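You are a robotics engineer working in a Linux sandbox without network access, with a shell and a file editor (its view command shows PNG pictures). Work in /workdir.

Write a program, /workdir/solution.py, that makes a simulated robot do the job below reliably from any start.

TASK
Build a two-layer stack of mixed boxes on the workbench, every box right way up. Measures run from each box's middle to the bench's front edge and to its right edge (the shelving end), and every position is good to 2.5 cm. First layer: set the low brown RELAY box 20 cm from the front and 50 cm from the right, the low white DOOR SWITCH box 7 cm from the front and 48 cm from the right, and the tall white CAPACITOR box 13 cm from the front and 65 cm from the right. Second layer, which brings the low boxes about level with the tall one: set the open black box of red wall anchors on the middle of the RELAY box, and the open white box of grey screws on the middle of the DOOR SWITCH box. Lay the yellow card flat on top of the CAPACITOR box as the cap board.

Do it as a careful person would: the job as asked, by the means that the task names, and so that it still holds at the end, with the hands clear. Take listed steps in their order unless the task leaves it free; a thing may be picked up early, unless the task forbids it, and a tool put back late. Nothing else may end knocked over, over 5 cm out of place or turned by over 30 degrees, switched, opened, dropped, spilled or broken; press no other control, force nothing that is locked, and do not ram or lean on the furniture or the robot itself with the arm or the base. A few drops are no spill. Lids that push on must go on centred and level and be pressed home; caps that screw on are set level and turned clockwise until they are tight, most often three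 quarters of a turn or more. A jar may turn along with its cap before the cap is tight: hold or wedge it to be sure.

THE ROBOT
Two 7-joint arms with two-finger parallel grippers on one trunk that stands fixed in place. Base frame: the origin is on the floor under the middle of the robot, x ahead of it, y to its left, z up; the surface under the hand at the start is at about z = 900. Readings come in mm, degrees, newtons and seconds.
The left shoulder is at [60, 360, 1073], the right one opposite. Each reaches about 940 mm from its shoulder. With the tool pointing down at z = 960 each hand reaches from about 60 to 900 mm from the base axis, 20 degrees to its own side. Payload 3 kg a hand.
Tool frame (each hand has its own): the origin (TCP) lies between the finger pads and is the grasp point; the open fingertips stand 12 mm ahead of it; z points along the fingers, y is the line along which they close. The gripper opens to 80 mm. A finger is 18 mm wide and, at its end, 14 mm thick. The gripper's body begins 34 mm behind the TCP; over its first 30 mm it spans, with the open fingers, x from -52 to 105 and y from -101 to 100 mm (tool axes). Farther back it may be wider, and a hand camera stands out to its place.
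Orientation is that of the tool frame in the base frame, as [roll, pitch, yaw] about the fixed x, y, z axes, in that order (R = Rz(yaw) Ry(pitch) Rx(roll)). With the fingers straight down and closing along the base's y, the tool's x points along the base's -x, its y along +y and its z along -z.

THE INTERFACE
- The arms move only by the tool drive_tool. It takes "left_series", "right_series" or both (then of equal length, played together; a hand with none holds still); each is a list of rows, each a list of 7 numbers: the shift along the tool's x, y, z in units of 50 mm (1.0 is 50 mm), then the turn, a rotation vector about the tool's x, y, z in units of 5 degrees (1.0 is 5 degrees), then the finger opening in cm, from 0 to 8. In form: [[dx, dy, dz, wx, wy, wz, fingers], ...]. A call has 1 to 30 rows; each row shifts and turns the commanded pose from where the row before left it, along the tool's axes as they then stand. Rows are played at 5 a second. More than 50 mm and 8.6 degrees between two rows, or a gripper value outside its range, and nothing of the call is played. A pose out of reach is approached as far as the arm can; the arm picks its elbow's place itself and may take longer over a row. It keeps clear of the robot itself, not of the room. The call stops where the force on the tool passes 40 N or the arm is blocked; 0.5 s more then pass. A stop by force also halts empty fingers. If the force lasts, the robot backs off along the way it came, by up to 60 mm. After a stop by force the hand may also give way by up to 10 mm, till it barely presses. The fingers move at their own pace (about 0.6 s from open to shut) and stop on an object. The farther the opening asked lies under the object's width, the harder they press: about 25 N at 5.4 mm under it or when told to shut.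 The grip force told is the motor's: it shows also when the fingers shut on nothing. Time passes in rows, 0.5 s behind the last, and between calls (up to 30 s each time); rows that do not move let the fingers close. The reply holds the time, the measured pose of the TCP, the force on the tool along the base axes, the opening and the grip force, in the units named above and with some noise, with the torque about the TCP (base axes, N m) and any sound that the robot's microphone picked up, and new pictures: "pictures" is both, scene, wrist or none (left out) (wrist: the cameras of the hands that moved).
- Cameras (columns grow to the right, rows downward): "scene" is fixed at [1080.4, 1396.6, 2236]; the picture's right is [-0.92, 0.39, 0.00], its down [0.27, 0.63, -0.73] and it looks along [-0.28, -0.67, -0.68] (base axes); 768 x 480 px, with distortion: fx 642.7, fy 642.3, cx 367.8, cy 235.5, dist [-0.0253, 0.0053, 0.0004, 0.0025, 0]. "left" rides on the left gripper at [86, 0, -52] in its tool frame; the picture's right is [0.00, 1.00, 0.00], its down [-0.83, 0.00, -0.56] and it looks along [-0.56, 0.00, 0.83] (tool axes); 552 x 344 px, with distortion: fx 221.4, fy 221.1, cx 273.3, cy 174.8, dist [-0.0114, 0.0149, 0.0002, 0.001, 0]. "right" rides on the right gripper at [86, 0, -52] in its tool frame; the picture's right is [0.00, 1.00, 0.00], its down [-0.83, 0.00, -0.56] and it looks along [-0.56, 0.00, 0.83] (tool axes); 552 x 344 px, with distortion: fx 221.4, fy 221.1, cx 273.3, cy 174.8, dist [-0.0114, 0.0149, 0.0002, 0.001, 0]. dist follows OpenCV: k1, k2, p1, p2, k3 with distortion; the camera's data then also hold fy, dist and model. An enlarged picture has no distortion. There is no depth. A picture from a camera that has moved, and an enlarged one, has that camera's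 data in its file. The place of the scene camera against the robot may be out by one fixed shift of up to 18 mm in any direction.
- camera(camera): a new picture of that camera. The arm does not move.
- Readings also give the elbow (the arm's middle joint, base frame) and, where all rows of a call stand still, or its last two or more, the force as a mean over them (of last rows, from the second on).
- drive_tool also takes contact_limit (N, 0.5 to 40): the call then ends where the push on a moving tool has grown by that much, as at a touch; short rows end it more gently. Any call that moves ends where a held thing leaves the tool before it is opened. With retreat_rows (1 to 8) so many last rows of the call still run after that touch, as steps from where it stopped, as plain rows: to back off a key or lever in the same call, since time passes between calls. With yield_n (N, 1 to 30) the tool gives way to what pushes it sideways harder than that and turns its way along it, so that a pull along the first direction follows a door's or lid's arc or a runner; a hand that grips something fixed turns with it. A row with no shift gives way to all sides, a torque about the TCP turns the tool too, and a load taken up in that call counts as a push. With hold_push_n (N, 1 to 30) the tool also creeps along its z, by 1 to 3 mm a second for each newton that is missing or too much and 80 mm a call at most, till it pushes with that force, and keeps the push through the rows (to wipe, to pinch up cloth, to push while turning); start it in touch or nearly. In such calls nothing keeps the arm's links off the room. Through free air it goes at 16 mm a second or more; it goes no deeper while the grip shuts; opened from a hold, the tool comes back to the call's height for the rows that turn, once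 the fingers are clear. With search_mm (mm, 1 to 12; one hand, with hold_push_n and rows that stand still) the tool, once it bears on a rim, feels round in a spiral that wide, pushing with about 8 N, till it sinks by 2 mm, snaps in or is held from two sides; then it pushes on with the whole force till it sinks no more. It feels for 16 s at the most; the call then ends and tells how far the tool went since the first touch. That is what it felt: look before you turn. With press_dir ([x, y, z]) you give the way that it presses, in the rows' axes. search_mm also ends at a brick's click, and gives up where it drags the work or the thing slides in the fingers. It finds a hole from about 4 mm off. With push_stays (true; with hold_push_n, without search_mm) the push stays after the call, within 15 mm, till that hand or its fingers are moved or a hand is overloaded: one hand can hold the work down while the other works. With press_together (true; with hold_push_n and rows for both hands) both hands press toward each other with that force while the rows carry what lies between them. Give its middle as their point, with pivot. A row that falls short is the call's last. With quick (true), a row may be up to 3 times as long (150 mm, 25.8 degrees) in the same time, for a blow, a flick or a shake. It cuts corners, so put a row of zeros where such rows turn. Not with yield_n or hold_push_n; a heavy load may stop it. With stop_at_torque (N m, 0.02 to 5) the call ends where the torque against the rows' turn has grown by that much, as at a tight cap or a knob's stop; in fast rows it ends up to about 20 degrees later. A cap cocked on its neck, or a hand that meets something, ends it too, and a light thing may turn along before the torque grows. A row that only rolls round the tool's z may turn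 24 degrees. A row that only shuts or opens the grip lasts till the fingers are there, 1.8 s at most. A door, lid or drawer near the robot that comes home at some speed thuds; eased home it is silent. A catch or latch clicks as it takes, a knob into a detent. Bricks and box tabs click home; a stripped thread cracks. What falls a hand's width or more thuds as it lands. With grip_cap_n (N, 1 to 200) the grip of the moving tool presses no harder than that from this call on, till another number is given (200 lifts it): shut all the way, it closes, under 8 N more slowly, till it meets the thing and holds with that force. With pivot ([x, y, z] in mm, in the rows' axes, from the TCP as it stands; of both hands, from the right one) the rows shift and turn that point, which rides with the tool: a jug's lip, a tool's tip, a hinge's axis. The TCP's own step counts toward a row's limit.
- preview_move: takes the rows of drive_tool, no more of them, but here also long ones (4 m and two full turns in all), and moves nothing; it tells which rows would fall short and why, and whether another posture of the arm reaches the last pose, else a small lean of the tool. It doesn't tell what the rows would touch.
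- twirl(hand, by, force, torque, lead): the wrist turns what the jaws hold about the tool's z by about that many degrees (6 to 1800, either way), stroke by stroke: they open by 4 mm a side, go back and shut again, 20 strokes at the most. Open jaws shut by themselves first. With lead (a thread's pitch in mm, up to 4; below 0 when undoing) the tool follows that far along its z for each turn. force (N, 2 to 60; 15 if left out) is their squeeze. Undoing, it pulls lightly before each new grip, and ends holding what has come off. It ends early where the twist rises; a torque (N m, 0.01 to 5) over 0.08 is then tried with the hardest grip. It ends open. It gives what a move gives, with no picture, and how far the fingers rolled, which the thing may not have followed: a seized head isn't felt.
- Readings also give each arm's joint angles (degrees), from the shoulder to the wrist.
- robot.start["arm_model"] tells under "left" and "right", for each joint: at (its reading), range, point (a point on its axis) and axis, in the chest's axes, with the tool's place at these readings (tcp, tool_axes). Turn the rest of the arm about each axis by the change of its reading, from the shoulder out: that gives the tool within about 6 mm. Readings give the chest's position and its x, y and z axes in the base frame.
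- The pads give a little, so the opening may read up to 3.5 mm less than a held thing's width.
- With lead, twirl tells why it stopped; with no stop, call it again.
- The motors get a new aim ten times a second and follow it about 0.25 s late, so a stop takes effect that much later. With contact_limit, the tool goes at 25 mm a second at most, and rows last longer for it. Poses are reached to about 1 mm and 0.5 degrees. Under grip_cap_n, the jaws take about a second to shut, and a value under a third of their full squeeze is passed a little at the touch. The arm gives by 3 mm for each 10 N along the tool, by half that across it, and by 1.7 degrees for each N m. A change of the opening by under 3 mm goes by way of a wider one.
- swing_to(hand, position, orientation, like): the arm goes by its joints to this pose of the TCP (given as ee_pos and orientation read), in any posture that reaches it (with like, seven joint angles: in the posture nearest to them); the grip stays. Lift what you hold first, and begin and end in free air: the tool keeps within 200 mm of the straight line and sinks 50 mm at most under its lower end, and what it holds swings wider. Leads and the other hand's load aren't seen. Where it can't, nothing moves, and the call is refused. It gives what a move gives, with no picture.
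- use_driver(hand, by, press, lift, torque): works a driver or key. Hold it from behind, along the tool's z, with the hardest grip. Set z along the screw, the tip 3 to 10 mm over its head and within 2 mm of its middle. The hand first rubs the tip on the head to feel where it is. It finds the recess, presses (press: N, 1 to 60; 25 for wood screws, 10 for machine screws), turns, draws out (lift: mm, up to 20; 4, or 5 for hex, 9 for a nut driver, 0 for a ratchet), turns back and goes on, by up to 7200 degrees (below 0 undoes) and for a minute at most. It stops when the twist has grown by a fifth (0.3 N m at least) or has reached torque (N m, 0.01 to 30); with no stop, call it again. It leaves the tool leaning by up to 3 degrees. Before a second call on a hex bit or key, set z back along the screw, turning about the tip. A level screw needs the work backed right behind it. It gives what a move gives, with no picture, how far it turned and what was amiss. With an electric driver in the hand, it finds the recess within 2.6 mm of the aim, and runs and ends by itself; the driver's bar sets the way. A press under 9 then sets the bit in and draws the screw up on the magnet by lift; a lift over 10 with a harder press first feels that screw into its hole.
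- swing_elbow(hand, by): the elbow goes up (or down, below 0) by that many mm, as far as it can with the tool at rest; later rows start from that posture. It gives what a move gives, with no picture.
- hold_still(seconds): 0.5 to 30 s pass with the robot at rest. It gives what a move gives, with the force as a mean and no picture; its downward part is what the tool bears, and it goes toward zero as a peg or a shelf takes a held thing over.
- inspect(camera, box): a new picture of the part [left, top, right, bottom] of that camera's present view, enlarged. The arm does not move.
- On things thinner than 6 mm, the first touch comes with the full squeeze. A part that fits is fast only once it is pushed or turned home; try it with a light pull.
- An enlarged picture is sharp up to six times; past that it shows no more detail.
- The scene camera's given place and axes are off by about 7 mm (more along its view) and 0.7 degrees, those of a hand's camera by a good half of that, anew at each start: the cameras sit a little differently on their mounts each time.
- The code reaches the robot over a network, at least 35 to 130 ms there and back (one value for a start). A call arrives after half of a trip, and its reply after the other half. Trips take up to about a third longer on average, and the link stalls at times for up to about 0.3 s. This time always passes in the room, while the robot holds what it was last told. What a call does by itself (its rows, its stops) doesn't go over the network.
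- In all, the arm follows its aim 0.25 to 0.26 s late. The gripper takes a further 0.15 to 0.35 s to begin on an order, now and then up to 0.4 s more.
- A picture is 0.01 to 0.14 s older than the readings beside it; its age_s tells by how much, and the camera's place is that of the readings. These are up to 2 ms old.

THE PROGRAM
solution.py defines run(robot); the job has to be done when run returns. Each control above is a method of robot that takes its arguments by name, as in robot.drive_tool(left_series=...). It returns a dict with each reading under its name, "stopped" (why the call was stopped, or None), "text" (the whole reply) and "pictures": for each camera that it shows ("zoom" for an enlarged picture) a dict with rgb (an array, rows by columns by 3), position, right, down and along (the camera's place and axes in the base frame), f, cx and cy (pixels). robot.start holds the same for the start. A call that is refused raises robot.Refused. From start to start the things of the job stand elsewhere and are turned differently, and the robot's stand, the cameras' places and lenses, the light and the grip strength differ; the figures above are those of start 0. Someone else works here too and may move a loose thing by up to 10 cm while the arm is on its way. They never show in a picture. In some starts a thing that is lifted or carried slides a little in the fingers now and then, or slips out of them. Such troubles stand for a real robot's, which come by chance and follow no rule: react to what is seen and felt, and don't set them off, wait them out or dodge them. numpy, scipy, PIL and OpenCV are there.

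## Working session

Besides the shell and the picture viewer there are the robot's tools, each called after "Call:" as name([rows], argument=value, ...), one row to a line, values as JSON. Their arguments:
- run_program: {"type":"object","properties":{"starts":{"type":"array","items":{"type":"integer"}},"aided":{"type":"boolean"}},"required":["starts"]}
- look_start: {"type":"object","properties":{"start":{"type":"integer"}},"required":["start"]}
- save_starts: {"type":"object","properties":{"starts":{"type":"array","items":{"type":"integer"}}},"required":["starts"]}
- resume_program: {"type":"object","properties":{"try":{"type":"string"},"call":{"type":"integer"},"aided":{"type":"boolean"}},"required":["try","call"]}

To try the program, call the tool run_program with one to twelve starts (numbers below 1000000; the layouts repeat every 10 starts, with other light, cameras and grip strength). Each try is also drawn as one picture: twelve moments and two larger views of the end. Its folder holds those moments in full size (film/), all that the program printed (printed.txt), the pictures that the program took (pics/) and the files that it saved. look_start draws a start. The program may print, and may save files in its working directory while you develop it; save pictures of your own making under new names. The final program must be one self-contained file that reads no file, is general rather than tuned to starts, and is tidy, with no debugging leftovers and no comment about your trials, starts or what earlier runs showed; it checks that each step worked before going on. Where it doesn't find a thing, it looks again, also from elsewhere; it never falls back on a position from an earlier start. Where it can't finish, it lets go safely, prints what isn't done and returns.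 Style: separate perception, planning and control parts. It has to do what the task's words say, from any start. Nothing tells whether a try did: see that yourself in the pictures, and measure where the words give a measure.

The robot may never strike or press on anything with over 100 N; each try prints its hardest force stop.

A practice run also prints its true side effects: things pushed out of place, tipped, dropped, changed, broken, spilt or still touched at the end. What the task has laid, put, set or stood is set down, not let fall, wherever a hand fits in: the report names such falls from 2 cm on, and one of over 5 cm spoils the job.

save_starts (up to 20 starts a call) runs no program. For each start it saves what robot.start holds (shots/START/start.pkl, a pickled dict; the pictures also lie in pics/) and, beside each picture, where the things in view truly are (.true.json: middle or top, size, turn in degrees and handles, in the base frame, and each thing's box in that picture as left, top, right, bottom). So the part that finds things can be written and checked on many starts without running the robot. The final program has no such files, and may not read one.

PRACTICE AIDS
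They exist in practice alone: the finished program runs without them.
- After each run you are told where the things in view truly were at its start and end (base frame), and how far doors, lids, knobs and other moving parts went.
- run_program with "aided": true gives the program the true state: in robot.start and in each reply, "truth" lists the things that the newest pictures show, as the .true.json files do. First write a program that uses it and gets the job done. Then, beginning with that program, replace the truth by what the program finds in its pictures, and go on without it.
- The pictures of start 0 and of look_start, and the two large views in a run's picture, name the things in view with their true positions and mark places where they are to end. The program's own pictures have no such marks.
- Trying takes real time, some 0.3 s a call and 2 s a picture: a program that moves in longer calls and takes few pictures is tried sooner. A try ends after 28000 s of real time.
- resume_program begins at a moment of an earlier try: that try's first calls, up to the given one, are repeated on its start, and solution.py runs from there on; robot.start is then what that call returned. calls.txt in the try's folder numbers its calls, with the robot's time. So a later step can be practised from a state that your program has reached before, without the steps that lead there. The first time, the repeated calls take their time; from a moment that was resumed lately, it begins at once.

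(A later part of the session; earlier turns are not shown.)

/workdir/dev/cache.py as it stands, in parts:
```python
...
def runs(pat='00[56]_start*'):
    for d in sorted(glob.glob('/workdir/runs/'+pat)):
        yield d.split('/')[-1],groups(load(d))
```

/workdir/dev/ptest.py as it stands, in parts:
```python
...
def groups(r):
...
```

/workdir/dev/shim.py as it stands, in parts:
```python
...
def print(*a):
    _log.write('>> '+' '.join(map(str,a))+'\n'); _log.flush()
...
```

```bash
cd /workdir/dev; cat parts/40_control.py parts/50_job.py truth_eyes.py shim.py
```

```text
# ======================================================================================
# Control
# ======================================================================================

PARKED = {"left": np.array([430.0, 400, 1230, 0, 0, 12]),
          "right": np.array([430.0, -330, 1230, 0, 0, 12])}
SQUEEZE = 13.0
SQUEEZE_GIVE = 0.42  # mm that an arm gives per N of squeeze


class Arms:
    """Drives the two tools from pose to pose and keeps the newest readings."""

    def __init__(self, robot):
        self.robot = robot
        self.reading = robot.start
        self.aim = {hand: self.pose(hand) for hand in HANDS}
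        self.opening = {hand: FULL_OPENING for hand in HANDS}

    def pose(self, hand):
        axes = Rotation.from_euler("xyz", self.reading[hand + "_orientation"], degrees=True)
        return pose_of(hand, self.reading[hand + "_ee_pos"], axes.as_matrix())

    def force(self, hand):
        return np.array(self.reading[hand + "_force"])

    def width(self, hand):
        return self.reading[hand + "_width"]

    def rows(self, hand, poses):
        """The rows that lead from the first of the poses through the others."""
        rows = []
        for a, b in zip(poses, poses[1:]):
            back = axes_of(a).T
            twist = Rotation.from_matrix(back @ axes_of(b)).as_rotvec(degrees=True)
            rows.append([*(back @ (b - a)[:3] / 50), *(twist / 5), self.opening[hand] / 10])
        return np.array(rows).tolist()

    def can_follow(self, ways):
        """Asks the robot whether its hands could follow these lists of poses together."""
        series = {}
        for hand, way in ways.items():
            poses = [self.aim[hand]]
            for index, pose in enumerate(way):
                poses += list(np.linspace(poses[-1], pose, 5 if index == 0 else 3)[1:])
            series[hand + "_series"] = self.rows(hand, poses)
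        try:
            reply = self.robot.preview_move(**series)
        except self.robot.Refused:
            return False
        return "fall short" not in reply["text"]

    def drive(self, targets, speed=200.0, touch=None):
        """Moves hands together in straight lines. Returns why they stopped early, or None."""
        changes = [pose - self.aim[hand] for hand, pose in targets.items()]
        count = 1 + int(max(max(5 * np.linalg.norm(change[:3]) / speed,
                                (abs(change[3]) + np.linalg.norm(change[4:])) / min(8, speed / 20))
                            for change in changes))
        ways = {hand: np.linspace(self.aim[hand], pose, count + 1) for hand, pose in targets.items()}
        guard = {} if touch is None else {"contact_limit": touch}
        for first in range(0, count, 30):
            parts = {hand: way[first:first + 31] for hand, way in ways.items()}
            self.reading = self.robot.drive_tool(
                **{hand + "_series": self.rows(hand, part) for hand, part in parts.items()}, **guard)
            stopped = self.reading["stopped"]
            for hand, part in parts.items():
                self.aim[hand] = self.pose(hand) if stopped else part[-1]
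            if stopped:
                return stopped
        return None

    def move(self, targets, speed=200.0, touch=None):
        """A move that is meant to touch nothing and to arrive."""
        stopped = self.drive(targets, speed, touch)
        if stopped:
            raise Trouble(stopped)
        for hand, pose in targets.items():
            if np.linalg.norm((self.pose(hand) - pose)[:3]) > 8:
                self.aim[hand] = self.pose(hand)
                raise Trouble(f"the {hand} hand fell short of its aim")

    def settle(self, hand, pose):
        """Moves to a pose nearby and works off what is left of the error."""
        self.move({hand: pose}, 100)
        for _ in range(3):
            error = pose - self.pose(hand)
            if np.linalg.norm(error[:2]) < 0.5 and abs(error[3]) < 0.4:
                break
            self.move({hand: self.aim[hand] + error * [0.8, 0.8, 0, 0.8, 0, 0]})
        return self.aim[hand] - pose

    def grip(self, hand, opening):
        self.opening[hand] = opening
        self.reading = self.robot.drive_tool(
            **{hand + "_series": self.rows(hand, [self.aim[hand]] * 4)})

    def pause(self, seconds=0.5):
        self.reading = self.robot.hold_still(seconds=seconds)

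    def rise(self, z):
        """Takes the hands that are lower up to z."""
        low = {hand: at_height(aim, z) for hand, aim in self.aim.items() if aim[2] < z - 5}
        if not low:
            return
        first = {hand: at_height(pose, min(z, self.aim[hand][2] + 70)) for hand, pose in low.items()}
        if not all(in_reach(hand, pose) for hand, pose in low.items()):
            self.drive(first, 150)
        self.drive({hand: overhead(hand, pose, z) for hand, pose in low.items()}, 150)


class Handler:
    """Carries out planned moves, and checks by touch and sight that they work."""

    def __init__(self, arms, eyes):
        self.arms = arms
        self.eyes = eyes

    def approach(self, ways_in):
        """Brings hands to their hovers, with an idle hand out of the way."""
        self.arms.move({**PARKED, **{hand: way[0] for hand, way in ways_in.items()}})
        self.arms.move({hand: way[1] for hand, way in ways_in.items()}, 150)

    def confirm(self, name, hands, expected, within):
        """Looks from close by whether a thing is still where the plan has it."""
        seen = self.eyes.close_look(name, hands, expected)
        if seen is None or seen.apart(expected) > within or \
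                abs(wrap(seen.yaw - expected.yaw, 180)) > 6:
            raise Trouble(f"the {name} is no longer where it was")
        return replace(seen, yaw=expected.yaw + wrap(seen.yaw - expected.yaw, 180))

    def slide(self, plan):
        arms = self.arms
        contacts = {contact.hand: contact for contact in plan.contacts}
        twist = plan.end.yaw - plan.start.yaw

        def starts(gap):
            return {h: shifted(c.start, gap * heading(c.outward)) for h, c in contacts.items()}

        arms.opening.update({hand: plan.opening for hand in contacts})
        self.approach({hand: contact.way_in for hand, contact in contacts.items()})
        self.confirm(plan.name, contacts, plan.start, 10)
        arms.move(starts(STAND_OFF), touch=5)
        self.confirm(plan.name, contacts, plan.start, 10)
        try:
            slack = self.clamp(plan, starts) if len(contacts) == 2 else 0.0
            for part in np.linspace(0, 1, 2 + int(abs(twist) / 8))[1:]:
                stage = plan.start.towards(plan.end, part)
                stopped = arms.drive({hand: carried(pose, plan.start, stage)
                                      for hand, pose in starts(slack).items()}, touch=18)
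                if stopped:
                    raise Trouble(f"the {plan.name} met something on its way")
        finally:
            back = {hand: heading(c.outward + twist) for hand, c in contacts.items()}
            arms.drive({hand: shifted(arms.aim[hand], back[hand] * (
                8 + SQUEEZE_GIVE * max(0, arms.force(hand) @ back[hand]))) for hand in contacts}, 40)

    def clamp(self, plan, starts):
        """Closes both hands on a box. Returns how far each now aims outside its side."""
        arms = self.arms
        outward = {contact.hand: heading(contact.outward) for contact in plan.contacts}
        slack = -2.0
        for _ in range(5):
            arms.drive(starts(slack), 25)
            arms.pause()
            squeeze = np.mean([arms.force(hand) @ outward[hand] for hand in HANDS])
            if abs(squeeze - SQUEEZE) < 3:
                return slack
            slack -= np.clip(SQUEEZE_GIVE * (SQUEEZE - squeeze), -4, 4)
            if not -14 < slack < 6:
                break
        raise Trouble(f"the {plan.name} is not squarely between the hands")

    def transfer(self, plan):
        arms, hand, name = self.arms, plan.hand, plan.name
        arms.opening[hand] = FULL_OPENING
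        self.approach({hand: plan.way_in})
        seen = self.confirm(name, [hand], plan.start, 12)
        pick = self.take(plan, seen)
        try:
            arms.move({hand: at_height(pick, plan.carry[0][2])}, 120)
            for pose in plan.carry[1:]:
                self.check_hold(name, hand)
                if np.linalg.norm(pose - arms.aim[hand]) > 1:
                    arms.move({hand: pose}, 220)
            self.check_hold(name, hand)
            self.eyes.close_look(name, [hand], plan.end)
            self.set_down(hand, plan.carry[-1][2] - SET_DOWN_HEIGHT)
        except Trouble:
            if self.holds(name, hand):
                self.put_back(hand, pick, plan.carry[0][2])
            raise
        finally:
            arms.grip(hand, FULL_OPENING)
            arms.drive({hand: shifted(arms.aim[hand], 45 * UP)}, 80)

    def take(self, plan, seen):
        """Lowers the open fingers round a thing and closes them on it. Returns the grip's pose."""
        arms, hand, name = self.arms, plan.hand, plan.name
        flat = name == CARD
        pick = carried(plan.pick, plan.start, replace(seen, z=plan.start.z))
        bias = arms.settle(hand, shifted(pick, (12 if flat else 36) * UP))
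        self.confirm(name, [hand], seen, 6)
        if flat:
            arms.drive({hand: shifted(pick + bias, -3 * UP)}, 15, touch=3)
        else:
            arms.move({hand: pick + bias}, touch=4)
        self.confirm(name, [hand], seen, 10)
        arms.grip(hand, SIZES[name][1] - (8 if flat else 16))
        if not self.holds(name, hand):
            arms.grip(hand, FULL_OPENING)
            raise Trouble(f"the fingers missed the {name}")
        return pick

    def holds(self, name, hand):
        return self.arms.width(hand) > self.arms.opening[hand] + 2.5

    def check_hold(self, name, hand):
        if not self.holds(name, hand):
            raise Trouble(f"the {name} slipped out of the fingers")

    def set_down(self, hand, z):
        """Lowers a held thing until it stands; one that hangs askew is pressed level."""
        arms = self.arms
        for touch in (4, 9):
            if not arms.drive({hand: at_height(arms.aim[hand], z - 10)}, 20, touch):
                raise Trouble("nothing was there to set it down on")
            if arms.pose(hand)[2] < z + 2.5:
                break

    def put_back(self, hand, pick, carry_z):
        """Returns a held thing to where it was taken from, if the way is still free."""
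        arms = self.arms
        for pose in (at_height(arms.aim[hand], carry_z), at_height(pick, carry_z)):
            arms.drive({hand: pose}, 80)
        arms.drive({hand: at_height(arms.aim[hand], pick[2] - 10)}, 20, touch=4)


# ======================================================================================
# The order of work
# ======================================================================================

AIM_WITHIN = 11.0
TRIES_PER_THING = 7


def error_of(name, scene):
    """How far a thing is from where the task wants it; infinite if it isn't on its support."""
    if name not in scene.things or SECOND_LAYER.get(name, name) not in scene.things:
        return math.inf
    thing, goal = scene.things[name], goal_of(name, scene)
    if name in FIRST_LAYER:
        goal = goal.at(scene.bench.point(*FIRST_LAYER[name][:2]))
    return thing.apart(goal) if abs(thing.z - goal.z) < 5 else math.inf


def needs_work(name, scene):
    error = error_of(name, scene)
    if name in FIRST_LAYER and error < math.inf:
        return error > AIM_WITHIN or abs(goal_of(name, scene).yaw - scene.things[name].yaw) > 6
    return error > AIM_WITHIN


class Builder:
    def __init__(self, robot):
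        self.arms = Arms(robot)
        self.eyes = Eyes(robot, self.arms)
        self.handler = Handler(self.arms, self.eyes)
        self.tries = dict.fromkeys(SIZES, 0)

    def build(self):
        """Works until all is in place or nothing more can be done. Returns the last scene."""
        scene = self.eyes.survey()
        while True:
            name = next((n for n in SIZES if needs_work(n, scene) and self.tries[n] < TRIES_PER_THING), None)
            if name is None:
                return scene
            self.tries[name] += 1
            try:
                self.work_on(name, scene)
            except Trouble as trouble:
                print(f"{name}: {trouble}")
            self.arms.rise(scene.bench.z + TRAVEL_HEIGHT)
            scene = self.eyes.survey()

    def work_on(self, name, scene):
        planner = Planner(scene)
        goal = goal_of(name, scene)
        if name in FIRST_LAYER:
            for plan in itertools.islice(planner.slides(name, goal), 12):
                if self.arms.can_follow({c.hand: [*c.way_in, c.start, c.end] for c in plan.contacts}):
                    return self.handler.slide(plan)
        else:
            for plan in itertools.islice(planner.transfers(name, goal), 12):
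                if self.arms.can_follow({plan.hand: [*plan.way_in, plan.pick, *plan.carry]}):
                    return self.handler.transfer(plan)
        raise Trouble("no way found")


def run(robot):
    builder = Builder(robot)
    scene = builder.build()
    print({name: round(error_of(name, scene), 1) for name in SIZES})

SURVEY = (
    {"left": [500, 330, 1270, 0, 0, 2], "right": [500, -250, 1270, 0, 0, 2]},
    {"left": [670, 250, 1260, -90, 20, 0], "right": [670, -200, 1260, 90, -20, 0]},
    {"left": [700, 130, 1240, -170, 0, -22], "right": [540, -330, 1240, 45, 0, 0]},
)
def from_truth(truth):
    things={};bench=None
    for o in truth:
        if o['name']=='workbench front': bench=Bench(o['top'][0]-130,o['top'][1]-690,900.,0.)
        n={'box of wall anchors':ANCHORS,'box of wood screws':SCREWS,'index card':CARD}.get(o['name'])
        if o['name']=='parts box': n={150:RELAY,190:DOOR_SWITCH,165:CAPACITOR}.get(round(o['size'][0]))
        if n and o['foot_top_z'][0]<1030 and o['centre'][1]>-600 or n in SECOND_LAYER: things[n]=Block(o['centre'][0],o['centre'][1],o['foot_top_z'][0],o['yaw'],SIZES[n])
    return Scene(bench,things)
class Eyes:
    def __init__(s,robot,arms):
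        s.robot=robot;s.arms=arms;s.scene=from_truth(robot.start['truth']);s.flip=False
    def snap(s,hands):
        for h in hands:
            r=s.robot.camera(camera=h); s.scene.things.update(from_truth(r['truth']).things)
    def survey(s):
        s.k=getattr(s,'k',0)+1
        for st in (SURVEY if s.k%3==1 else SURVEY[1::-1]):
            s.arms.opening.update(left=80,right=80)
            s.arms.move({h:np.array(p,float) for h,p in st.items()}); s.snap(HANDS)
        return Scene(s.scene.bench,dict(s.scene.things))
    def close_look(s,name,hands,expected):
        s.snap(hands); return s.scene.things[name]

import pickle as _pk, time as _time, traceback as _tb
_log=open('log.txt','w')
def print(*a):
    _log.write('>> '+' '.join(map(str,a))+'\n'); _log.flush()
class _Spy:
    def __init__(s,robot):
        s._r=robot;s.start=robot.start;s.Refused=robot.Refused;s.n=0;s.last=robot.start;s.rec=[];s.seen={}
    def __getattr__(s,name):
        def call(**kw):
            r=getattr(s._r,name)(**kw);s.n+=1
            if 'left_ee_pos' in r: s.last=r
            line=f"{s.n} {name} t={s.last['clock']} "
            if name=='drive_tool':
                for h in HANDS:
                    if h+'_series' in kw: line+=f"{h[0]}[{len(kw[h+'_series'])}] {r[h+'_ee_pos']} {r[h+'_orientation']} F{r[h+'_force']} w{r[h+'_width']} "
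                line+=f"lim={kw.get('contact_limit','')} "+(r['stopped'] or '')[:110]
            if name=='hold_still': line+=f"{r['left_force']} {r['right_force']}"
            if name=='preview_move': line+=r['text'][:200]
            line+=''.join(' SOUND '+l for l in r['text'].split('\n') if 'sound' in l.lower() or 'heard' in l.lower())
            _log.write(line.replace(', ',',')+'\n')
            for o in r.get('truth') or []:
                if o['name'] in('parts box','box of wall anchors','box of wood screws','index card','steel parts dish') and o['centre'][1]>-600:
                    k=o['name']+str(o['size'][0]);v=(o['centre'],o['yaw'],o['tilt'])
                    if k not in s.seen or np.abs(np.subtract(s.seen[k][0],v[0])).max()>2 or abs(s.seen[k][1]-v[1])>2 or abs(s.seen[k][2]-v[2])>2:
                        _log.write(f"   TRUE {k} {v}\n");s.seen[k]=v
            _log.flush()
            for c,p in (r.get('pictures') or {}).items():
                s.rec.append(dict(n=s.n,cam=c,pic={k:(v if k!='rgb' else cv2.imencode('.png',v)[1]) for k,v in p.items()},truth=r.get('truth'),
                    read={k:v for k,v in s.last.items() if k.endswith(('ee_pos','orientation','width','angles'))}))
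            return r
        return call
_run=run
def run(robot):
    spy=_Spy(robot);t0=_time.time();c0=_time.process_time()
    try:
        if '_before' in globals(): _before(spy)
        _run(spy)
    except Exception:
        print(_tb.format_exc()); raise
    finally:
        print('real',round(_time.time()-t0),'cpu',round(_time.process_time()-c0)); _pk.dump(spy.rec,open('rec.pkl','wb'))
```

```bash
cd /workdir/dev; cat ptest.py cache.py t1.py t3.py t4.py plan_test.py; ls /workdir /workdir/runs; ls /workdir/runs/006_start20
```

```text
import glob,sys,time
exec(''.join(open(f).read() for f in sorted(glob.glob('/workdir/dev/parts/[0-4]*.py'))))
from data import load,sheet
_t=open('/workdir/dev/truth_eyes.py').read();exec(_t[_t.index('def from_truth'):_t.index('class Eyes')])
np.set_printoptions(precision=2,suppress=True,linewidth=170)
def mkview(x,mount):
    h=x['cam'];rd=x['read']
    ax=Rotation.from_euler('xyz',rd[h+'_orientation'],degrees=True).as_matrix()
    return View(h,x['pic'],mount,pose_of(h,rd[h+'_ee_pos'],ax),rd[h+'_width'])
def groups(r):
    "surveys and close looks, each with true scene"
    out=[];sc=Scene(None,{})
    for x in r:
        if x['cam'] not in HANDS: continue
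        hi=x['read'][x['cam']+'_ee_pos'][2]>1225
        t=from_truth(x['truth'] or [])
        new=not out or out[-1]['hi']!=hi or (x['n']-out[-1]['x'][-1]['n']>(2 if hi else 1))
        sc=Scene(t.bench or sc.bench,{**sc.things,**t.things})
        if new: out.append(dict(hi=hi,x=[]))
        out[-1]['x'].append(x);out[-1]['sc']=sc
    for g in out: g['sc'].bench=sc.bench
    return out
exec(open('/workdir/dev/ptest.py').read())
def runs(pat='00[56]_start*'):
    for d in sorted(glob.glob('/workdir/runs/'+pat)):
        yield d.split('/')[-1],groups(load(d))
exec(open('/workdir/dev/cache.py').read())
for name,G in runs('006_start2*'):
    g=G[0];sc=g['sc'];mounts={h:np.zeros(6) for h in HANDS}
    V=[mkview(x,mounts[x['cam']]) for x in g['x']]
    t=time.time();q=0;b=find_bench(V);t1=time.time()-t
    s2=calibrate(V,mounts,Scene(b,sc.things))
    print(name,round(t1,1),round(time.time()-t-t1,1),round(q,2),np.array([b.x-sc.bench.x,b.y-sc.bench.y,b.yaw]),'->',np.array([s2.bench.x-sc.bench.x,s2.bench.y-sc.bench.y,s2.bench.z-900,s2.bench.yaw]),mounts['left'],mounts['right'])
    print('    ',*[np.array([s2.things[n].x-sc.things[n].x,s2.things[n].y-sc.things[n].y,s2.things[n].yaw-sc.things[n].yaw]).round(1) for n in SIZES])
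exec(open('/workdir/dev/cache.py').read())
import collections
T=collections.defaultdict(list);F=collections.defaultdict(list);E=collections.defaultdict(list)
R=collections.defaultdict(list)
for name,G in runs(sys.argv[1]):
    g=G[0];sc=g['sc'];mounts={h:np.zeros(6) for h in HANDS}
    V=[mkview(x,mounts[x['cam']]) for x in g['x']]
    s2=calibrate(V,mounts,Scene(find_bench(V),sc.things))
    t0=time.time()
    for k,g in enumerate(G):
        if not g['hi'] or len(g['x'])<4: continue
        sc=g['sc'];V=[mkview(x,mounts[x['cam']]) for x in g['x']]
        for n in SIZES:
            oth={m:t for m,t in sc.things.items() if m!=n};tr=sc.things[n];ok=False;nf=len(F[n])
            for c in candidates(V,n,Scene(s2.bench,oth)):
                q=(colour_support(V,n,c,list(oth.values())),edge_support(V,n,c,list(oth.values()),3))
                if c.apart(tr)<6 and abs(c.z-tr.z)<5 and abs(wrap(c.yaw-tr.yaw,180))<6:
                    if not ok: T[n].append(q+(name,k));E[n].append([*tr.to_local(c.foot)[:2],wrap(c.yaw-tr.yaw,180)])
                    ok=True
                else: F[n].append(q+(name,k,round(c.apart(tr)),round(c.z-tr.z),round(wrap(c.yaw-tr.yaw,180))))
            if not ok: print('MISS',name,k,n)
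            else: R[n].append((max([f[0]**.5*f[1] for f in F[n][nf:]]+[0])/(T[n][-1][0]**.5*T[n][-1][1]),0,name,k))
    print(name,round(time.time()-t0),end='; ',flush=True)
f=lambda L:[(round(float(l[0]),2),round(float(l[1]),2),l[2][-2:])+l[3:] for l in L]
for n in SIZES:
    print('\n',n,len(T[n]),'err mean',np.mean(E[n],0),'sd',np.std(E[n],0),'max',np.abs(E[n]).max(0))
    print('  worst true',*f(sorted(T[n],key=lambda q:q[0]**.5*q[1])[:4]));print('  best false',*f(sorted(F[n],key=lambda q:-q[0]**.5*q[1])[:5]))
    print('  ratio',*f(sorted(R[n])[::-1][:4]));print('  far false',*f(sorted([q for q in F[n] if q[4]>100],key=lambda q:-q[0]**.5*q[1])[:3]))
exec(open('/workdir/dev/cache.py').read())
import collections
rng=np.random.default_rng(0)
T=collections.defaultdict(list);F=collections.defaultdict(list)
for name,G in runs(sys.argv[1]):
    g=G[0];sc=g['sc'];mounts={h:np.zeros(6) for h in HANDS}
    V=[mkview(x,mounts[x['cam']]) for x in g['x']]
    s2=calibrate(V,mounts,Scene(find_bench(V),sc.things));dz=s2.bench.z-900
    j=0
    for k,g in enumerate(G):
        if g['hi']: j=0;continue
        j+=1
        sc=g['sc'];V=[mkview(x,mounts[x['cam']]) for x in g['x']]
        tcp=np.mean([x['read'][x['cam']+'_ee_pos'] for x in g['x']],0)
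        n=min([m for m in SIZES if (m in FIRST_LAYER)==(len(V)==2)],key=lambda m:np.linalg.norm((sc.things[m].foot-tcp)[:2]))
        tr=moved(sc.things[n],0,0,0,dz);oth=[t for m,t in sc.things.items() if m!=n]
        if j>3: continue
        for rep in range(3):
            c=refine(V,n,moved(tr,*rng.normal(0,[2,2,1])),oth)
            T[n,j].append([edge_support(V,n,c,oth,3),*tr.to_local(c.foot)[:2],c.yaw-tr.yaw,c.z-sc.things[n].z,int(name[-2:])])
        for rep in range(8):
            a=rng.uniform(0,360) if rep>3 else tr.yaw+90*rep
            e=moved(tr,*(rng.uniform(22,90)*heading(a))[:2],rng.normal(0,2));c=refine(V,n,e,oth)
            if c.apart(e)<10 and abs(c.yaw-e.yaw)<6: F[n,j].append(edge_support(V,n,c,oth,3))
for key in T:
    t=np.array(T[key]);print(key,len(t),'support min/5%/med',np.percentile(t[:,0],[0,5,50]),'err mean',t[:,1:5].mean(0),'sd',t[:,1:5].std(0),'max',np.abs(t[:,1:5]).max(0),'false 50/90/max',np.percentile(F[key],[50,90,100]))
print(np.array(T[CARD,2])[::3])
from tsol import *
import json,time
np.set_printoptions(precision=0,suppress=True)
for i in range(10):
    sc=from_truth(json.load(open(f'/workdir/shots/{i}/pics/000_scene.true.json'))['things'])
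    for n in SIZES:
        t=time.time();pl=Planner(sc);g=goal_of(n,sc)
        if n in FIRST_LAYER:
            p=next(pl.slides(n,g),None)
            d=p and (p.opening,[(c.hand[0],c.start[2:]) for c in p.contacts],p.end==g)
        else:
            p=next(pl.transfers(n,g),None)
            d=p and (p.hand,p.pick[2:],[c[:4] for c in p.carry[1:]])
            if p: g=p.end
        if (i in(0,3,8) and n in SECOND_LAYER) or not p or time.time()-t>2: print(i,n[:12],round(time.time()-t,2),str(d).replace('array','').replace(' ',''))
        sc.things[n]=g
/workdir:
dev
pics
runs
shots
solution.py
start0

/workdir/runs:
002_start0
003_start0
004_start0
005_start0
005_start1
005_start2
005_start3
005_start4
005_start5
005_start6
005_start7
005_start8
005_start9
006_start20
006_start21
006_start22
006_start23
006_start24
006_start25
006_start26
006_start27
006_start28
006_start29
007_start20
008_start20
calls.txt
film
film.png
log.txt
pics
printed.txt
rec.pkl
solution.py
```

View /workdir/start0/pics/000_scene.png

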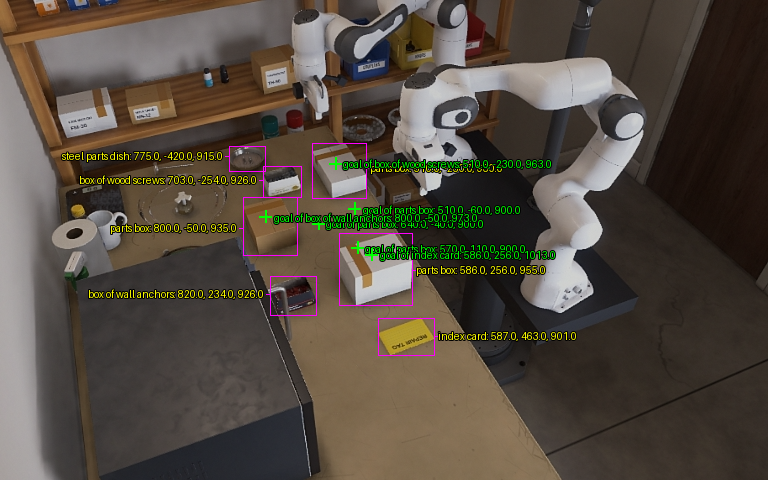

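```bash
cd /workdir/runs; grep -h ">>" 00[56]_start*/log.txt | grep -v "real\|{'" | sort | uniq -c; for d in 005_start* 006_start*; do n=$(grep -n "no longer" $d/log.txt | head -1 | cut -d: -f1); if [ -n "$n" ]; then echo "== $d"; sed -n "$((n-9)),$((n))p" $d/log.txt | cut -c1-150; fi; done | head -120
```

```text
      1 >> DOOR SWITCH box: stopped in row 12 (right hand): the arm was blocked; the commanded pose is now the measured one
      1 >> DOOR SWITCH box: the DOOR SWITCH box is no longer where it was
     45 >> RELAY box: no way found
      1 >> box of screws: stopped in row 10 (right hand): the held thing left the tool; the commanded pose is now the measured one
      1 >> box of screws: stopped in row 6 (right hand): the held thing left the tool; the commanded pose is now the measured one
     41 >> box of wall anchors: no way found
      1 >> box of wall anchors: stopped in row 8 (left hand): the held thing left the tool; the commanded pose is now the measured one
      1 >> box of wall anchors: the fingers missed the box of wall anchors
      6 >> yellow card: no way found
      1 >> yellow card: stopped in row 11 (left hand): the held thing left the tool; the commanded pose is now the measured one
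      1 >> yellow card: stopped in row 13 (left hand): the held thing left the tool; the commanded pose is now the measured one
      1 >> yellow card: stopped in row 4 (left hand): the held thing left the tool; the commanded pose is now the measured one
      1 >> yellow card: stopped in row 8 (left hand): the held thing left the tool; the commanded pose is now the measured one
      1 >> yellow card: stopped in row 9 (left hand): the held thing left the tool; the commanded pose is now the measured one
      1 >> yellow card: the yellow card is no longer where it was
      1 >> yellow card: the yellow card slipped out of the fingers
== 005_start7
   TRUE parts box150.0 ([570.0, -700.0, 1078.0], -177.0, 0)
52 camera t=64.8 
   TRUE parts box150.0 ([755.0, -40.0, 935.0], -90.0, 0)
   TRUE parts box190.0 ([517.0, -290.0, 930.0], -90.0, 0)
   TRUE parts box150.0 ([570.0, -700.0, 1078.0], -177.0, 0)
53 camera t=64.8 
   TRUE parts box150.0 ([755.0, -40.0, 935.0], -90.0, 0)
   TRUE parts box190.0 ([518.0, -295.0, 930.0], -90.0, 0)
   TRUE parts box150.0 ([570.0, -700.0, 1078.0], -177.0, 0)
>> DOOR SWITCH box: the DOOR SWITCH box is no longer where it was
== 006_start27
129 drive_tool t=175.8 l[14] [499.7,329.4,1269.7] [180.0,-2.0,179.9] F[-0.2,-0.4,0.6] w79.9 r[14] [498.6,-249.2,1269.1] [179.9,-1.9,180.0] F[-0.6,0.3,
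130 camera t=175.8 
131 camera t=175.8 
132 preview_move t=175.8 every row is in reach
133 drive_tool t=179.6 l[13] [676.9,513.9,1098.7] [-179.9,0.4,85.6] F[0.4,-0.3,0.7] w79.9 r[13] [429.4,-330.0,1228.7] [-179.9,-12.0,-180.0] F[-0.6,-1.
134 drive_tool t=181.2 l[5] [678.7,514.7,955.6] [179.9,0.3,85.9] F[-0.4,-0.5,-0.2] w79.9 lim= 
   TRUE index card127.0 ([692.0, 507.0, 901.0], 87.0, 0)
135 camera t=181.2 
   TRUE index card127.0 ([725.0, 489.0, 901.0], 88.0, 0)
>> yellow card: the yellow card is no longer where it was
```

```bash
cd /workdir/runs; cat > /workdir/dev/moves.py <<'E'
import sys,re,glob,math
for d in sorted(glob.glob('/workdir/runs/'+sys.argv[1])):
    last={};L=open(d+'/log.txt').read().split('\n');prev=[]
    for i,l in enumerate(L):
        m=re.match(r'   TRUE (.*?) \(\[(.*?), (.*?), (.*?)\], (.*?), (.*?)\)',l)
        if m:
            k=m[1];p=tuple(map(float,m.groups()[1:]))
            if p[1]<-600 or p[2]>1070: continue
            if k in last:
                dd=math.hypot(p[0]-last[k][0][0],p[1]-last[k][0][1])
                if 4<dd<105 and abs(p[2]-last[k][0][2])<3:
                    print(d[-11:],k,round(dd),last[k][0][:2],'->',p[:2],'|',prev[-1][:24],'|',[x[:75] for x in prev[-3:] if 'drive' in x][-1:])
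            last[k]=(p,i)
        elif l and l[0].isdigit(): prev.append(l)
E
python3 /workdir/dev/moves.py '00[56]_start*' | grep -v "parts box" | cut -c1-210; grep -n -B14 -A6 "fingers missed" 00[56]_start*/log.txt | cut -c1-190 | sed 's/^[^ ]*log.txt//'
```

```text
/005_start2 box of wall anchors112.0 61 (740.0, 168.0) -> (801.0, 175.0) | 116 drive_tool t=158.7 l | ['116 drive_tool t=158.7 l[2] [740.2,169.2,977.2] [179.9,-0.2,-179.6] F[-0.8,']
/005_start6 index card127.0 38 (577.0, 150.0) -> (568.0, 113.0) | 199 drive_tool t=267.1 l | ['199 drive_tool t=267.1 l[2] [568.4,112.9,1044.1] [-179.9,-0.1,180.0] F[0.9,']
006_start27 index card127.0 18 (676.0, 515.0) -> (692.0, 507.0) | 134 drive_tool t=181.2 l | ['134 drive_tool t=181.2 l[5] [678.7,514.7,955.6] [179.9,0.3,85.9] F[-0.4,-0.']
006_start27 index card127.0 38 (692.0, 507.0) -> (725.0, 489.0) | 135 camera t=181.2  | ['134 drive_tool t=181.2 l[5] [678.7,514.7,955.6] [179.9,0.3,85.9] F[-0.4,-0.']
006_start27 index card127.0 17 (725.0, 489.0) -> (740.0, 481.0) | 136 drive_tool t=183.0 l | ['136 drive_tool t=183.0 l[5] [675.3,513.7,1100.0] [-180.0,0.3,85.9] F[1.4,-0']
-145-108 camera t=148.0 
-146-109 drive_tool t=151.7 l[14] [519.3,400.0,1230.6] [179.7,-12.0,-179.5] F[0.7,-0.6,0.6] w79.7 r[14] [521.0,-328.6,1231.6] [-179.9,-12.1,179.4] F[0.5,0.6,-0.2] w80.1 lim
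-147-110 camera t=151.7 
-148-111 camera t=151.7 
-149-112 preview_move t=151.7 every row is in reach
-150-113 drive_tool t=155.4 l[9] [739.7,170.3,1100.9] [179.9,-0.3,-179.6] F[1.0,-0.2,-0.1] w79.7 r[9] [430.8,-328.0,1232.0] [180.0,-12.2,179.6] F[0.3,0.9,0.2] w80.1 lim= 
-151-114 drive_tool t=157.6 l[4] [740.7,168.6,1005.6] [179.9,-0.3,-179.6] F[0.0,-0.5,0.0] w79.7 lim= 
-152-115 camera t=157.6 
-153-116 drive_tool t=158.7 l[2] [740.2,169.2,977.2] [179.9,-0.2,-179.6] F[-0.8,0.4,-0.6] w79.7 lim= 
-154-   TRUE box of wall anchors112.0 ([801.0, 175.0, 926.0], 1.0, 0)
-155-117 drive_tool t=159.6 l[1] [739.9,168.1,977.3] [179.9,-0.2,179.9] F[-0.5,0.3,0.6] w79.7 lim= 
-156-118 drive_tool t=161.6 l[1] [739.7,167.6,940.5] [179.9,-0.3,179.9] F[0.2,0.4,-0.3] w79.7 lim=4 
-157-119 drive_tool t=163.2 l[3] [739.6,167.5,940.6] [179.9,-0.3,179.9] F[0.0,-1.1,-0.9] w55.9 lim= 
-158-120 drive_tool t=164.6 l[3] [739.5,167.5,940.6] [-179.9,0.2,179.9] F[0.3,0.3,-0.1] w80.0 lim= 
:159:>> box of wall anchors: the fingers missed the box of wall anchors
-160-121 drive_tool t=166.4 l[6] [739.9,167.8,1101.0] [179.9,-0.1,179.9] F[-0.4,0.3,0.5] w80.0 lim= 
-161-122 drive_tool t=170.0 l[14] [660.1,259.9,1221.2] [-179.9,12.0,90.1] F[-0.2,-0.1,0.3] w80.0 r[14] [660.7,-198.6,1221.1] [-179.8,11.8,-89.9] F[0.8,0.1,-0.3] w80.1 lim= 
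-162-123 camera t=170.0 
-163-124 camera t=170.0 
-164-125 drive_tool t=173.6 l[14] [519.2,400.1,1231.1] [-179.8,-11.9,-179.9] F[0.4,1.1,0.1] w80.0 r[14] [520.0,-328.6,1231.9] [-179.7,-12.0,179.6] F[-0.4,0.2,0.1] w80.1 lim
-165-126 camera t=173.6 
```

```bash
cd /workdir/dev; cat data.py; cat > v1.py <<'E'
exec(open('/workdir/dev/cache.py').read())
ims=[]
for name,G in runs('006_start2[02]'):
    j=0
    for k,g in enumerate(G):
        if g['hi']: j=0;continue
        j+=1
        if len(g['x'])==1 and j in(2,3,4):
            ims.append(g['x'][0]['pic']['rgb'])
print(len(ims))
ims=ims[:9]
im=np.vstack([np.hstack(ims[i:i+3]) for i in range(0,9,3)])
cv2.imwrite('/workdir/pics/v1.png',cv2.resize(im[...,::-1],None,fx=0.8,fy=0.8,interpolation=cv2.INTER_AREA))
E
python3 v1.py
```

```text
import pickle,cv2,numpy as np
def load(d):
    r=pickle.load(open(d+'/rec.pkl','rb'))
    for x in r: x['pic']['rgb']=cv2.imdecode(x['pic']['rgb'],1)
    return r
def surveys(r):
    out=[];i=0
    hi=lambda x: x['cam'] in('left','right') and x['read'][x['cam']+'_ee_pos'][2]>1190
    while i+3<len(r):
        if all(hi(x) for x in r[i:i+4]): out.append(r[i:i+4]); i+=4
        else: i+=1
    return out
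def sheet(ims,cols,sc=1,out='/tmp/m0.png'):
    ims=[cv2.resize(i,None,fx=sc,fy=sc,interpolation=cv2.INTER_AREA) for i in ims]
    h=max(i.shape[0] for i in ims);w=max(i.shape[1] for i in ims)
    M=np.zeros((h*-(-len(ims)//cols),w*cols,3),np.uint8)
    for k,i in enumerate(ims): M[h*(k//cols):h*(k//cols)+i.shape[0],w*(k%cols):w*(k%cols)+i.shape[1]]=i
    cv2.imwrite(out,M[...,::-1])
18
```

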